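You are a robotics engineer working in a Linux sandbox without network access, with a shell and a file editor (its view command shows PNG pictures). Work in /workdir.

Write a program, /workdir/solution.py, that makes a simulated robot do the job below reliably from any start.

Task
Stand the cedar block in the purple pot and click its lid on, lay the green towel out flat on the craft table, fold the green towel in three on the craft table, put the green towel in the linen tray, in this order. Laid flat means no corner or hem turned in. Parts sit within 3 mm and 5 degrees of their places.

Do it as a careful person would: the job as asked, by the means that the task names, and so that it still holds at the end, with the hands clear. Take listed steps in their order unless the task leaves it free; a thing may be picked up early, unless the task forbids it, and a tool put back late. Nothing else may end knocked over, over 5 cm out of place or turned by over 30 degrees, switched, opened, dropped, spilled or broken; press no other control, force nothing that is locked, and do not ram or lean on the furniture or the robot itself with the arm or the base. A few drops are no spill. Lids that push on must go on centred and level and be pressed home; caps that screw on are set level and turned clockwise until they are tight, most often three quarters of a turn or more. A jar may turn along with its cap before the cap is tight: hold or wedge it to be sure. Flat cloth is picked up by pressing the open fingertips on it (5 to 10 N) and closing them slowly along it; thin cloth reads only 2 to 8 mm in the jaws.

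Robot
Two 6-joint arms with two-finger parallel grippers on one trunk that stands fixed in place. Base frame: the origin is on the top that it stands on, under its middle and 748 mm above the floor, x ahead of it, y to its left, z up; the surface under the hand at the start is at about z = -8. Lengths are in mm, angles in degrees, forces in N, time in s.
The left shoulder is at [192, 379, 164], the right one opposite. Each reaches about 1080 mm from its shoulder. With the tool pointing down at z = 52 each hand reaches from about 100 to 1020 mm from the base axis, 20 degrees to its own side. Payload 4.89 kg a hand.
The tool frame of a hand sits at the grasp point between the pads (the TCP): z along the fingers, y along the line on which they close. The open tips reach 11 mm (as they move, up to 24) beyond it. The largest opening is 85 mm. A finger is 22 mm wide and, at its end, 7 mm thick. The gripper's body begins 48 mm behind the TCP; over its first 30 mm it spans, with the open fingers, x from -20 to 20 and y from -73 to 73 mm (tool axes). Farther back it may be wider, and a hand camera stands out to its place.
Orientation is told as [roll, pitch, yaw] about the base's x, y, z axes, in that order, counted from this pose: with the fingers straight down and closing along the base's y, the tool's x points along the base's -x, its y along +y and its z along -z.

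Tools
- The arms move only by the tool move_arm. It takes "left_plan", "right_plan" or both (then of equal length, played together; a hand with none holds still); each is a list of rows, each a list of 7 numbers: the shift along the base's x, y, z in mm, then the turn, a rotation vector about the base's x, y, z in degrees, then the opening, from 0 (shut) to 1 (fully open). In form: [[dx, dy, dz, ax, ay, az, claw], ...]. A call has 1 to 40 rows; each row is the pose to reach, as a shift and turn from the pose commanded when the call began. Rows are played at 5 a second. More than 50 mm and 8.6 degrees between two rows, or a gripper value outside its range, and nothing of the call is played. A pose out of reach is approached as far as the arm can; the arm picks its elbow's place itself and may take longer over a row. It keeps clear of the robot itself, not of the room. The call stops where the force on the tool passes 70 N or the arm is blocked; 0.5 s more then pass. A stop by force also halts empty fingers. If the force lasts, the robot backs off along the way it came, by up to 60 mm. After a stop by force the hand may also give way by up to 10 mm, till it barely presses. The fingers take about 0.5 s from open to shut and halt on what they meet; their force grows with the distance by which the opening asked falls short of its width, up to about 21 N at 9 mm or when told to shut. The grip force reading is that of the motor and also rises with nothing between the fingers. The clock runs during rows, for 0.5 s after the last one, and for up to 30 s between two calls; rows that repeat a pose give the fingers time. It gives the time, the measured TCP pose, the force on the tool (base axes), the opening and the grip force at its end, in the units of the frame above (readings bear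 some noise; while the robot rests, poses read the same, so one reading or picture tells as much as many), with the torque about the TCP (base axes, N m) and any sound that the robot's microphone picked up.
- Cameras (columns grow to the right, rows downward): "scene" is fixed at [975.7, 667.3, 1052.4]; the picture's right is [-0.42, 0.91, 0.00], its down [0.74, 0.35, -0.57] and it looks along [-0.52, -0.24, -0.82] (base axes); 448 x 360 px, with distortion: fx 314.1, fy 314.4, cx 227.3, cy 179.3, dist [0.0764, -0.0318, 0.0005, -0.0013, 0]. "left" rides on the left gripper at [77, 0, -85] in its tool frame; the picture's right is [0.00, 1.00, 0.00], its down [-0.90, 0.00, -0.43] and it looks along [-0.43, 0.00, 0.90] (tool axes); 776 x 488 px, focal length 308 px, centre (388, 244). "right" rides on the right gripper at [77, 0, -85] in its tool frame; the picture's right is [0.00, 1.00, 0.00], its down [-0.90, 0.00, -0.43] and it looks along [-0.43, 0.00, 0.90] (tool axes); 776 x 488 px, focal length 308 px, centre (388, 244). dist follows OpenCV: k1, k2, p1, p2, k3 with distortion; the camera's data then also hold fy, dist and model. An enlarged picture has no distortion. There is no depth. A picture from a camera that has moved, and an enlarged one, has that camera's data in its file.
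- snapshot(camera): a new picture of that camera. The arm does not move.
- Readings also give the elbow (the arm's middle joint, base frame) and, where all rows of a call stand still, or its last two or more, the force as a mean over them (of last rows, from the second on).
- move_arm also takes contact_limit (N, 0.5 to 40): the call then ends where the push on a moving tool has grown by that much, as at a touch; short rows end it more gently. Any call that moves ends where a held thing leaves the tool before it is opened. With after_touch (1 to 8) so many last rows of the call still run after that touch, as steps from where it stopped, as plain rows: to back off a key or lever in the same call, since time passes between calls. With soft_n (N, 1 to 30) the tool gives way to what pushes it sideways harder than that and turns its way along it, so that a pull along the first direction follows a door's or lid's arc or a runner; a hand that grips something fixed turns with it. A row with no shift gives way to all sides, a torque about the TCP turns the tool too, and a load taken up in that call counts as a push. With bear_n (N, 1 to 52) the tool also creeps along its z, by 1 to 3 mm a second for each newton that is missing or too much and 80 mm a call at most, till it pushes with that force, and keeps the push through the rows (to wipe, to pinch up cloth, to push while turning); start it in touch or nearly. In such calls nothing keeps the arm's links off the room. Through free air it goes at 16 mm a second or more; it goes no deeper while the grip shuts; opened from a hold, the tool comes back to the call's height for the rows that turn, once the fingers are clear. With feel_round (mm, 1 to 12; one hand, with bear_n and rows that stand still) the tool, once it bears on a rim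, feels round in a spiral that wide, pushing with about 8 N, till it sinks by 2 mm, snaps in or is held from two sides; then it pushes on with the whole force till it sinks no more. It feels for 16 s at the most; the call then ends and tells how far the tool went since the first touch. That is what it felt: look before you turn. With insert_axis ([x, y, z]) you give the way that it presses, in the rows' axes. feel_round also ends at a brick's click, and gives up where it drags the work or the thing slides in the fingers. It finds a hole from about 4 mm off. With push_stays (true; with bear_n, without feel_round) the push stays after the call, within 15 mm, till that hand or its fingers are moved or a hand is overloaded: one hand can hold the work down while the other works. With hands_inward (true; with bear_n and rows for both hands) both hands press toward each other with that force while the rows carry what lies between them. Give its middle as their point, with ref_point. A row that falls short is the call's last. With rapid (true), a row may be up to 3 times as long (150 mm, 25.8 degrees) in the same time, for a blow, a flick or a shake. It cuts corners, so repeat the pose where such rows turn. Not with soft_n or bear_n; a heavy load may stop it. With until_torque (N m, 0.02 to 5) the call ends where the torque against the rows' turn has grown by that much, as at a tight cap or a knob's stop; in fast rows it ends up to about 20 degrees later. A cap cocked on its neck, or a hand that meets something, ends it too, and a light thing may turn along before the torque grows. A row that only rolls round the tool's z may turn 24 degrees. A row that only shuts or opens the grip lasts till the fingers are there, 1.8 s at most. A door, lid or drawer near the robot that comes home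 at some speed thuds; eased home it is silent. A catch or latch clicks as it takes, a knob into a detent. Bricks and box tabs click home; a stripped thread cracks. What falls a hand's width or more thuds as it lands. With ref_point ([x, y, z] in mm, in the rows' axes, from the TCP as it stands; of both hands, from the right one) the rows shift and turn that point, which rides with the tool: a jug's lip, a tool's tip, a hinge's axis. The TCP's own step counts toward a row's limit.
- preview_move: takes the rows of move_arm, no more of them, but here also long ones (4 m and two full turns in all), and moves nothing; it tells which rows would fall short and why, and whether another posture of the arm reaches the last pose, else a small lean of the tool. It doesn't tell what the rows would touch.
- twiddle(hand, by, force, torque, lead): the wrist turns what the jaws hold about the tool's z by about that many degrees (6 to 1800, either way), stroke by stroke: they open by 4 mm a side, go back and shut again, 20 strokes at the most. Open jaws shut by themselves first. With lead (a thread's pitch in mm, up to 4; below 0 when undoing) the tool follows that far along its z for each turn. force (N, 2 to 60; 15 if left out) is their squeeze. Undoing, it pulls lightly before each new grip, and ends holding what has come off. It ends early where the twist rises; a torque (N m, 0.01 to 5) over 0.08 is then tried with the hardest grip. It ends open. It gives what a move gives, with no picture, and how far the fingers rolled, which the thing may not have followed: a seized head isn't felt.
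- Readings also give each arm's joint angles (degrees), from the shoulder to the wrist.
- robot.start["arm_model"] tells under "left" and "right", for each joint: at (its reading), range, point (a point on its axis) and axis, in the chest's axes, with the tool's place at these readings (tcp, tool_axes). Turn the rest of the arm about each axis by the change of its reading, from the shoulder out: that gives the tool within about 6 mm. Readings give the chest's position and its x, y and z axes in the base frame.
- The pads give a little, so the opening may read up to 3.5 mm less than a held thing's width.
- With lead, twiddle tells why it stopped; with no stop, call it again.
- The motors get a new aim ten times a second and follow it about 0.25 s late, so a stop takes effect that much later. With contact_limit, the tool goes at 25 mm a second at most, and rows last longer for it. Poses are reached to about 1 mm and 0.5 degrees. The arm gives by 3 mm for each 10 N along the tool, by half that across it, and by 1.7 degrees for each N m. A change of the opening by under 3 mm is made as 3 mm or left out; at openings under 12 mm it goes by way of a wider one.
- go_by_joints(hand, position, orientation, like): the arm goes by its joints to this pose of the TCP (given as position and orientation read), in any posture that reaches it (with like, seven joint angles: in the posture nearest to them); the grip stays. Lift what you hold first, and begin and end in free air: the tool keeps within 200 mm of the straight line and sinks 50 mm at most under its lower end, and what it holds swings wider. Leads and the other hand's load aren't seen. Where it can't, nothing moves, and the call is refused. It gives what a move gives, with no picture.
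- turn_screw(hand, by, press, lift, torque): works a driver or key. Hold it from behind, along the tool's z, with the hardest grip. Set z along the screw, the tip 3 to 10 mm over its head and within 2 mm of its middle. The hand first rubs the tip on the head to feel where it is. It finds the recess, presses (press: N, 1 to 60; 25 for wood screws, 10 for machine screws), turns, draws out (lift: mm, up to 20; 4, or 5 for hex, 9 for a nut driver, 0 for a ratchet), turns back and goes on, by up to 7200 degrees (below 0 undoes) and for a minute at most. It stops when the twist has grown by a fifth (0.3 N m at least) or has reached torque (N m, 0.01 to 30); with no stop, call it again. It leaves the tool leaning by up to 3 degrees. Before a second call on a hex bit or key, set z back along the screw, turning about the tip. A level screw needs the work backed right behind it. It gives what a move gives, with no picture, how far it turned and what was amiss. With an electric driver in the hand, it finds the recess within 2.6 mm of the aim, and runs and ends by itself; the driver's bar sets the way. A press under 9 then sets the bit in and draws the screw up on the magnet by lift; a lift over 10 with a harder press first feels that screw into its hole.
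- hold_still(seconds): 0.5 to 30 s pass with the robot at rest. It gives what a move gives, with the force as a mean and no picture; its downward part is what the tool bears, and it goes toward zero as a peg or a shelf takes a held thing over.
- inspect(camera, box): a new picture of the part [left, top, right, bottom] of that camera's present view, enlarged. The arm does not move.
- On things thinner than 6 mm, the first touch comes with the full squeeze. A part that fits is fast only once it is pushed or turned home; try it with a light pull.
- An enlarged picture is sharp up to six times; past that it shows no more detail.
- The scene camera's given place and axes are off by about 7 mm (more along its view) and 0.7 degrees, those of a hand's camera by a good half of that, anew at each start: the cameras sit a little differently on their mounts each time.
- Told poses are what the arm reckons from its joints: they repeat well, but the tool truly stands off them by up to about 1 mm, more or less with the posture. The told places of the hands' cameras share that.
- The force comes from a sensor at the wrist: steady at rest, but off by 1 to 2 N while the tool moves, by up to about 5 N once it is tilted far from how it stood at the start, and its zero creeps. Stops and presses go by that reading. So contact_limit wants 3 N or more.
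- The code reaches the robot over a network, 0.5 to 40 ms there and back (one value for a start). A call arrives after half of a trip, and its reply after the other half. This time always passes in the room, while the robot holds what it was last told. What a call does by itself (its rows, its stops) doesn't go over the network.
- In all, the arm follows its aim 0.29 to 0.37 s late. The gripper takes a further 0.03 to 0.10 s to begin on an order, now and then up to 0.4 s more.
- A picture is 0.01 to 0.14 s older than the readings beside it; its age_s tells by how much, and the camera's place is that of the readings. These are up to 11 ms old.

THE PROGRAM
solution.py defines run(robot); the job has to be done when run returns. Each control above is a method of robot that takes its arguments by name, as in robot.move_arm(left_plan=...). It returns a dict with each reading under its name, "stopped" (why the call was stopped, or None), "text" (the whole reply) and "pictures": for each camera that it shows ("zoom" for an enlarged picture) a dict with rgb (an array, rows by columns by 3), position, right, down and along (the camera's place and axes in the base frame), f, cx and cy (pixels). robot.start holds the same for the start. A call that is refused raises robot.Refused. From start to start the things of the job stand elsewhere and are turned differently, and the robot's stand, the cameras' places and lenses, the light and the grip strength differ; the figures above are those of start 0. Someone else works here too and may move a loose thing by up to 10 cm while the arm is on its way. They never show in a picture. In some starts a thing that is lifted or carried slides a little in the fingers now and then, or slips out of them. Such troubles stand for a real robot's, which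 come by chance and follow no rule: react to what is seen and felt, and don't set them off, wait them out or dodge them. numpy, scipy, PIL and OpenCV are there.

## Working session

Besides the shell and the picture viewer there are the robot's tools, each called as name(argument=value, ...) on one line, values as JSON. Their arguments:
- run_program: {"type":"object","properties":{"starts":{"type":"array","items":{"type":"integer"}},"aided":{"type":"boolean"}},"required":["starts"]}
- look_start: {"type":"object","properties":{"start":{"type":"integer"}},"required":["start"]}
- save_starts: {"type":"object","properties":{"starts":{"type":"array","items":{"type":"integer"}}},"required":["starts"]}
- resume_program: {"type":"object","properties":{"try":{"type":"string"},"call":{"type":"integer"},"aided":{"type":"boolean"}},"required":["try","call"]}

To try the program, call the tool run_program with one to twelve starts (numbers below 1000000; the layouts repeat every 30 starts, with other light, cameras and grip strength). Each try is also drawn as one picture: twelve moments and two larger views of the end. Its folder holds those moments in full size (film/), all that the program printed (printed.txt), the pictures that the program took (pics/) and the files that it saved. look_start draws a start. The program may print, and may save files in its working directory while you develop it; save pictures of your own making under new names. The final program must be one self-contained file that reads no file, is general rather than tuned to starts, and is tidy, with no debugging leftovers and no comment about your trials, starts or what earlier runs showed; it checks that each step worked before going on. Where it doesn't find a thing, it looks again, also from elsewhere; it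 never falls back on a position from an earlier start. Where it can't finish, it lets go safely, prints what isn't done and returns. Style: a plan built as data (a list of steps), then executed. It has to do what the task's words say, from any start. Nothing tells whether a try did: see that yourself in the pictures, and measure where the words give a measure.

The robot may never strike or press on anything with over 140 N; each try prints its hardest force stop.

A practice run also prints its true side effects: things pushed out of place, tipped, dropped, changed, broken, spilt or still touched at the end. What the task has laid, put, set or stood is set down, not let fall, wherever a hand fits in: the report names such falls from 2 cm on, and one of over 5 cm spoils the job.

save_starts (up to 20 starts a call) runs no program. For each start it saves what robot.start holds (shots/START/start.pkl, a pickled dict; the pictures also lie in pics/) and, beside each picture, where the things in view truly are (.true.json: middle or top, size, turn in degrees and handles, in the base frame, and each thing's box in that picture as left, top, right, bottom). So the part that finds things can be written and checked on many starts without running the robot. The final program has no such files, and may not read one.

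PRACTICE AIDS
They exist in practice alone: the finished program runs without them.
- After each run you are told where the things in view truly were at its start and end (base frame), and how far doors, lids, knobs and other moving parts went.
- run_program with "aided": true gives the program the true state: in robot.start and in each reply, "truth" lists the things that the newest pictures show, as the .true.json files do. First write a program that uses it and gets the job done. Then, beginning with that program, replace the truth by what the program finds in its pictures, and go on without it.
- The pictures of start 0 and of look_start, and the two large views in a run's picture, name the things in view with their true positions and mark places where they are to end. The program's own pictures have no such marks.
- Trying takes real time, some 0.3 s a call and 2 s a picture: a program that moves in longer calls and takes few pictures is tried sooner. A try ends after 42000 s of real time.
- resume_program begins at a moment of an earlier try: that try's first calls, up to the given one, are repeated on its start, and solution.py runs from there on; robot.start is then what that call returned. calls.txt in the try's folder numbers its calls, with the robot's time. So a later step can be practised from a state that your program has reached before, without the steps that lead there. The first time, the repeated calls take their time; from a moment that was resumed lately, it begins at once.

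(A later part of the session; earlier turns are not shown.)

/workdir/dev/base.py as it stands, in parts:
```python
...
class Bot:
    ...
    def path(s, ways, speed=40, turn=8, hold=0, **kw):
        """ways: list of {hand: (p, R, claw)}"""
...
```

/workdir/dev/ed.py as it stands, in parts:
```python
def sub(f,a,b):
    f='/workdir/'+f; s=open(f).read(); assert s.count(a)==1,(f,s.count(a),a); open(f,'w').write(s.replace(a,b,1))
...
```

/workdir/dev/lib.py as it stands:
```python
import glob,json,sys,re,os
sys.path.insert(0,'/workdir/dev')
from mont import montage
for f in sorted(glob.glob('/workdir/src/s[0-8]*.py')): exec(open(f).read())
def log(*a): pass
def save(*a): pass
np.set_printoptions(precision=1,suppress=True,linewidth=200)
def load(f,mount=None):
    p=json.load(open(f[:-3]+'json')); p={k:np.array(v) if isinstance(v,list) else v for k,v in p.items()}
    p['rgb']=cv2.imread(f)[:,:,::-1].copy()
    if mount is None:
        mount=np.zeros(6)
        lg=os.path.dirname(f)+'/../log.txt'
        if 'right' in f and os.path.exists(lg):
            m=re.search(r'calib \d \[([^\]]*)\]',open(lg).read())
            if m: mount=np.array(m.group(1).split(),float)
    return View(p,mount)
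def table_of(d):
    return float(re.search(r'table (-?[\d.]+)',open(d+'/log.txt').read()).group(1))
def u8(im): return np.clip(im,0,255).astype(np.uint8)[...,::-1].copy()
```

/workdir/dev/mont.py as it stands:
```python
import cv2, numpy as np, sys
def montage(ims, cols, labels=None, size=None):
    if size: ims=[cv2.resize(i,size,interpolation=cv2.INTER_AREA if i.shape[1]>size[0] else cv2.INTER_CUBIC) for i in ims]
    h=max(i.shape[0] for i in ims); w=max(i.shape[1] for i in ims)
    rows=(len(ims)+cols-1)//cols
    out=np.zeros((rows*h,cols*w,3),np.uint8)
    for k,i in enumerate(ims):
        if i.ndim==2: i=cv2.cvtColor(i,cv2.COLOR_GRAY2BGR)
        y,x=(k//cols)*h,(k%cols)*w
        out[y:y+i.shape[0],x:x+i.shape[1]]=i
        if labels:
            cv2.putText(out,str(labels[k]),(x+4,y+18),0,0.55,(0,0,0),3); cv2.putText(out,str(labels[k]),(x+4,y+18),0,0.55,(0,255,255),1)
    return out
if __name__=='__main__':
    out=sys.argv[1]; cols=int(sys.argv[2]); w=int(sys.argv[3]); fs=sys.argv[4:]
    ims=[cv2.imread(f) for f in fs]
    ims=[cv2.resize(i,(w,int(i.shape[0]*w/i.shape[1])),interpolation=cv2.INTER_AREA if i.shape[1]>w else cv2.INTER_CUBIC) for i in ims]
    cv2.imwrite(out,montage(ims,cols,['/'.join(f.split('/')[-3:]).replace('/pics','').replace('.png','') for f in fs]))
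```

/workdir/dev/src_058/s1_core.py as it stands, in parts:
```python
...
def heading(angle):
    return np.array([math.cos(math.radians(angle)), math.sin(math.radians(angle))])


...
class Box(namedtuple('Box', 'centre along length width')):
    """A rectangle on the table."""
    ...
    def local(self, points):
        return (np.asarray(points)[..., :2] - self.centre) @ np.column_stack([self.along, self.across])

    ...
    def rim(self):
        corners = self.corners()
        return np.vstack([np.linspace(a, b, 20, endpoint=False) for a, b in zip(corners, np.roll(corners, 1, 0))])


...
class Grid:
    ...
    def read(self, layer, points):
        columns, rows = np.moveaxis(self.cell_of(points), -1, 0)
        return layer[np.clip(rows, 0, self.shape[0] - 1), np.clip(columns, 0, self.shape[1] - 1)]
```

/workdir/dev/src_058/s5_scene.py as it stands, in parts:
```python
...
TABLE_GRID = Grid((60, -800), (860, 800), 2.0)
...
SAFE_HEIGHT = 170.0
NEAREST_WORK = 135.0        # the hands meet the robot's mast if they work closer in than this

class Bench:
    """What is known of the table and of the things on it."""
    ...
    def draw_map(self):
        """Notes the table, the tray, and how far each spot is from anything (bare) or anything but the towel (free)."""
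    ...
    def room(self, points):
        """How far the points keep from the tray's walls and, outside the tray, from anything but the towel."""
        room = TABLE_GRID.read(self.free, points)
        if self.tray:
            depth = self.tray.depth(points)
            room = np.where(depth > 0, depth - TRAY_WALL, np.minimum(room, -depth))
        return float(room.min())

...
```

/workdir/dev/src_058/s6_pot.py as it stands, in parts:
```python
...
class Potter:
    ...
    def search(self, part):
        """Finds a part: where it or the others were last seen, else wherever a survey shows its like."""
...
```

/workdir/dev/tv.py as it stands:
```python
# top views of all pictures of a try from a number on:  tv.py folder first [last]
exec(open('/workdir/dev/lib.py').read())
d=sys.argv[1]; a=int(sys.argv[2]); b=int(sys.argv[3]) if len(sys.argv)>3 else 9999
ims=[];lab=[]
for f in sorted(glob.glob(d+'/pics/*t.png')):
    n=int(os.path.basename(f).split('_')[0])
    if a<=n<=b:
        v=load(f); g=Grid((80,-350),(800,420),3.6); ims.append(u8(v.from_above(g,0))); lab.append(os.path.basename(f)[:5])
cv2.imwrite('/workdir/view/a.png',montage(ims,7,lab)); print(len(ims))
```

View /workdir/view/rest.png

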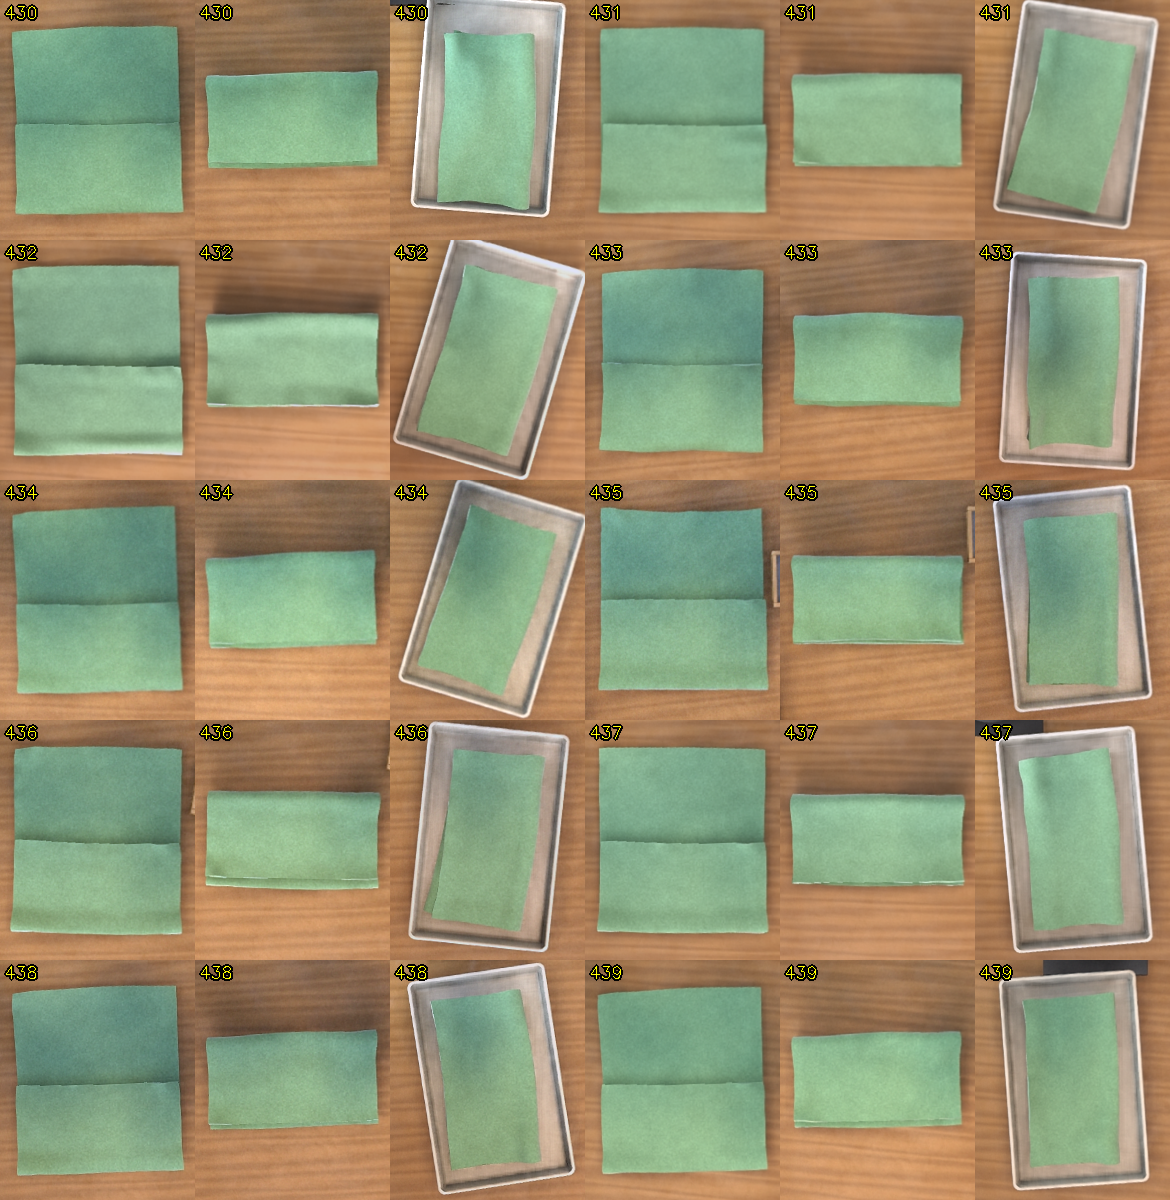

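```bash
cd /workdir && python3 dev/tv.py runs/065_start435 139 335; awk '$2>330 && $2<540' runs/065_start435/calls.txt | awk '{printf "%s:%s%s ", $1,$2,substr($4,1,1)}'
```

```text
19
195:332.9m 196:332.9s 197:333.0p 198:336.7m 199:336.7p 200:336.8p 201:336.8p 202:341.3m 203:341.3s 204:341.4p 205:343.5m 206:347.2m 207:350.9m 208:355.0m 209:360.1m 210:366.2m 211:366.2p 212:369.9m 213:369.9s 214:370.1p 215:372.2m 216:373.9m 217:377.6m 218:381.1m 219:385.8m 220:388.3m 221:388.3p 222:390.0m 223:392.3m 224:392.3p 225:396.0m 226:403.9m 227:410.0m 228:410.0p 229:413.5m 230:413.5s 231:413.7p 232:413.7p 233:416.4m 234:417.7m 235:421.4m 236:424.9m 237:429.4m 238:431.9m 239:436.2m 240:436.2p 241:437.9m 242:440.4m 243:440.4p 244:443.9m 245:443.9s 246:444.1p 247:446.6m 248:446.6s 249:448.1m 250:448.1p 251:449.8m 252:449.8p 253:452.7m 254:452.7p 255:459.4m 256:459.4s 257:459.6p 258:463.1m 259:464.8m 260:468.3m 261:470.0m 262:470.0p 263:471.9m 264:474.1m 265:474.1p 266:476.0m 267:476.0p 268:479.5m 269:479.5p 270:482.4m 271:482.4s 272:482.6p 273:486.1m 274:488.8m 275:492.3m 276:493.6m 277:499.3m 278:503.1m 279:511.8m 280:511.8p 281:513.3m 282:516.0m 283:516.0p 284:519.5m 285:519.5p 286:522.8m 287:522.8s 288:523.0p 289:526.5m 290:528.2m 291:531.7m 292:536.9m 293:538.5m 
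```

View /workdir/view/a.png

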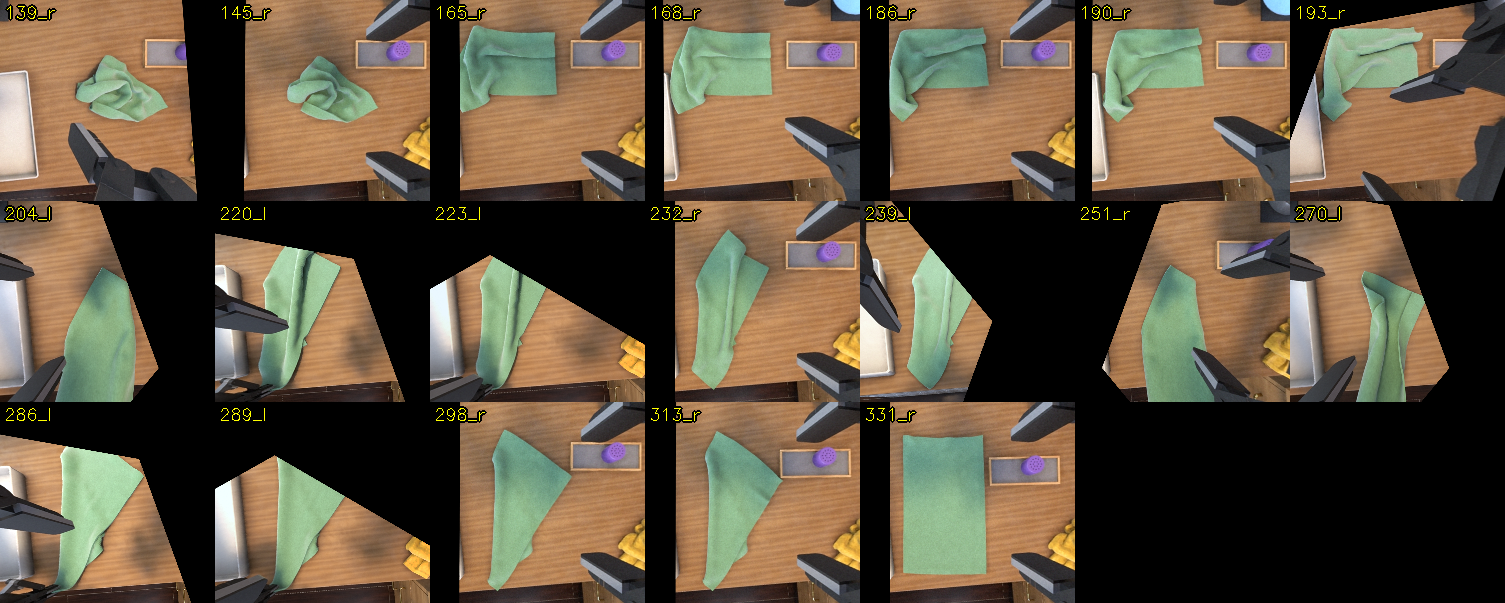

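```bash
cd /workdir && cat > dev/u4.py <<'EOF'
exec(open('/workdir/dev/lib.py').read())
T={430:(288,413,-108,-7),431:(294,259,-87,-5),432:(307,394,-89,-2),433:(226,311,-88,-7),434:(291,324,-94,-8),435:(281,283,-90,-3),436:(273,233,-99,-1),437:(277,421,-100,-1),438:(259,295,-90,-8),439:(302,244,-106,-4)}
for f in glob.glob('/workdir/shots/*/pics/*.true.json'):
    t=json.load(open(f)); b=[x for x in (t if isinstance(t,list) else t['things']) if x['name']=='little grey board']
    if b: print(b[0]); size=sorted(b[0]['size'][:2]); break
for s,(x,y,a,t) in T.items():
    fs=sorted(glob.glob(f'/workdir/runs/065_start{s}/pics/*t.png'))
    k=[i for i,f in enumerate(fs) if 'left' in f and int(os.path.basename(f)[:3])>20][0]
    b=Bench(None); b.table=float(t); b.views={'left':load(fs[k]),'right':load(fs[k+1])}; b.draw_map()
    box=Box(np.array([x,y],float),heading(a),size[1],size[0])
    pts=box._replace(length=size[1]+20,width=size[0]+20).rim(); pts=pts[pts[:,1]<y]
    true=np.linalg.norm(np.maximum(np.abs(box.local(pts))-np.array([size[1],size[0]])/2,0),axis=1)
    print(s,np.percentile(TABLE_GRID.read(b.free,pts)-true,[0,25,50,75,100]))
EOF
python3 dev/u4.py; grep -n "room_for\|\.free" src/*.py | cut -c1-170
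```

```text
{'name': 'little grey board', 'centre': [316.0, 300.0, -1.0], 'size': [250.0, 100.0, 11.0], 'yaw': -101.0, 'tilt': 0, 'foot_top_z': [-7.0, 4.0], 'box': [210, 157, 283, 199]}
430 [ 7.2 10.2 12.  13.2 19.4]
431 [ 8.   8.7 10.  14.  19. ]
432 [ 2.   8.  14.  16.  19.5]
433 [ 0.4 16.  18.2 21.7 31. ]
434 [ 4.  16.3 18.  19.3 27.9]
435 [ 6.  12.  12.  16.  24.4]
436 [ 6.  14.7 16.  17.7 25.8]
437 [ 4.   6.   9.  11.2 14.2]
438 [ 9.6 14.  16.  18.2 26. ]
439 [ 6.8  8.4 10.4 11.6 16.2]
src/s5_scene.py:17:        self.top = self.tray = self.bare = self.free = None
src/s5_scene.py:56:        self.bare, self.free = (cv2.distanceTransform(1 - opened(taken, 2), cv2.DIST_L2, 5) * grid.cell
src/s5_scene.py:61:        room = TABLE_GRID.read(self.free, points)
src/s5_scene.py:71:            room = TABLE_GRID.read(self.free, np.vstack([box.rim(), box._replace(width=100.0).rim()])).min()
src/s7_towel.py:122:    def room_for(self, bite, opening=48.0):
src/s7_towel.py:261:        return self.room_for(bite, 56) > FINGER_ROOM and gap(bite.place, self.arms.base[self.hand_for(bite.place)]) > 270
src/s7_towel.py:289:        bite = max(bites, key=lambda b: (min(self.room_for(b, 56), 35) + min(outline.depth(b.place - 28 * b.inward), 25)
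src/s7_towel.py:318:            if tip and self.room_for(bite, 54) > 12:
src/s7_towel.py:339:        if not corner or not 170 < gap(corner.place, held) < TOWEL_WIDTH + 10 or self.room_for(bite) < 12:
src/s7_towel.py:414:            if min(map(self.room_for, bites.values())) > FINGER_ROOM and abs(inward @ self.lane.along) > 0.7:
src/s7_towel.py:428:        clear = TABLE_GRID.read(self.bench.free, outline.points).min() > 10
```

View /workdir/view/flat.png

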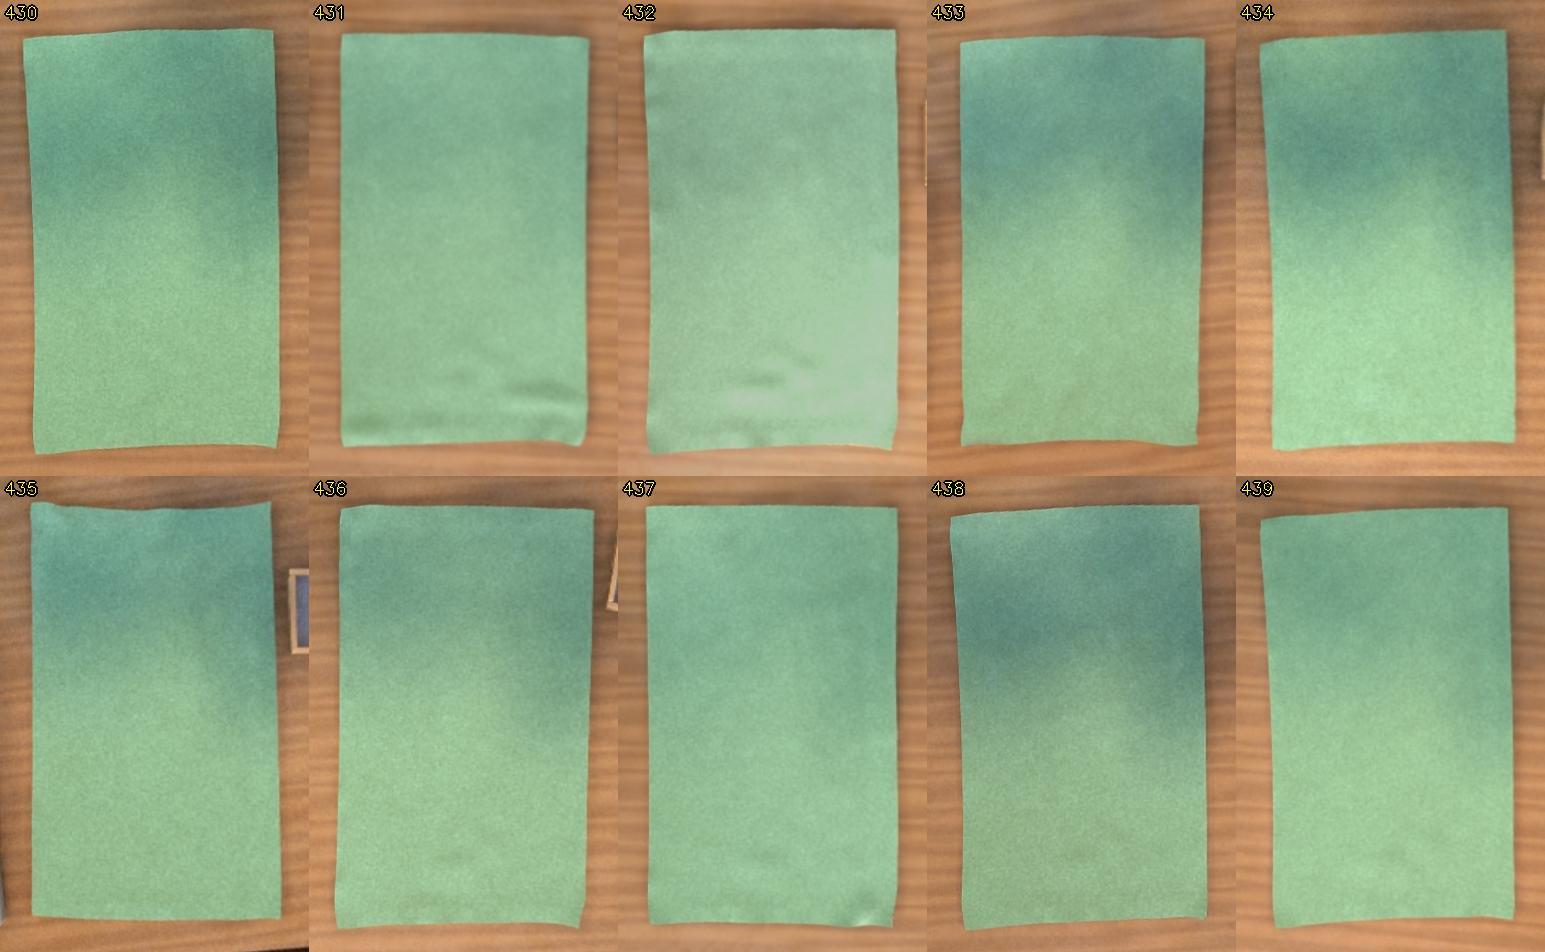

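```bash
cd /workdir && python3 - <<'EOF'
import sys; sys.path.insert(0,'dev')
from ed import *
f='src/s5_scene.py'
sub(f,"        room = TABLE_GRID.read(self.free, points)\n","        room = TABLE_GRID.read(self.free, points) - UNSEEN_RIM\n")
sub(f,"NEAREST_WORK = 135.0 ","UNSEEN_RIM = 16.0           # the board's wooden rim looks like the table\nNEAREST_WORK = 135.0 ")
EOF
cat > dev/u5.py <<'EOF'
exec(open('/workdir/dev/lib.py').read())
from multiprocessing import Pool
def one(d):
    fs=sorted(glob.glob(d+'/pics/*t.png'))
    k=[i for i,f in enumerate(fs) if 'left' in f and int(os.path.basename(f)[:3])>20][0]
    b=Bench(None); b.table=table_of(d); b.views={'left':load(fs[k]),'right':load(fs[k+1])}; b.draw_map(); b.tray=None
    out=[]
    for l in open(d+'/log.txt'):
        m=re.search(r' corner (\w+) \[([^\]]*)\] (\S+)',l)
        if m:
            p=np.array(m.group(2).split(),float); i=heading(float(m.group(3)))
            out.append(round(b.room(np.linspace(p+38*i,p-18*i,8))))
    return d[-3:],out
with Pool(4) as p:
    for r in p.map(one,sorted(glob.glob('/workdir/runs/05[67]_*'))): print(*r)
EOF
python3 dev/u5.py
```

```text
301 [149, 169, 133]
302 [76, 167, 83]
303 [134, 147, 56]
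320 [137, 170, 98]
322 [85, 194, 73]
323 [178, 172, 34]
325 [130, 158, 114]
326 [73, 187, 84]
327 [135, 178, 137]
328 [124, 140, 95]
329 [105, 169, 54]
400 [170, 166, 120, 300, 122, 214, 98, 166, 193, 275, 130, 91]
301 [149, 180, 131]
304 [84, 146, 97]
305 [71, 175, 68]
306 [134, 141, 54]
307 [120, 196, 100, 156, 168, 234, 93, 204, 152, 221]
308 [128, 170, 103]
309 [67, 195, 160]
317 [183, 168, 109]
324 [89, 171, 45]
400 [170, 164, 128]
```

```bash
cd /workdir && python3 dev/final.py && diff dev/final_065.py solution.py; cp solution.py dev/final_066.py
```

```text
once only: []
1717 lines; longest 128
773a774
> UNSEEN_RIM = 16.0           # the board's wooden rim looks like the table
828c829
<         room = TABLE_GRID.read(self.free, points)
---
>         room = TABLE_GRID.read(self.free, points) - UNSEEN_RIM
```

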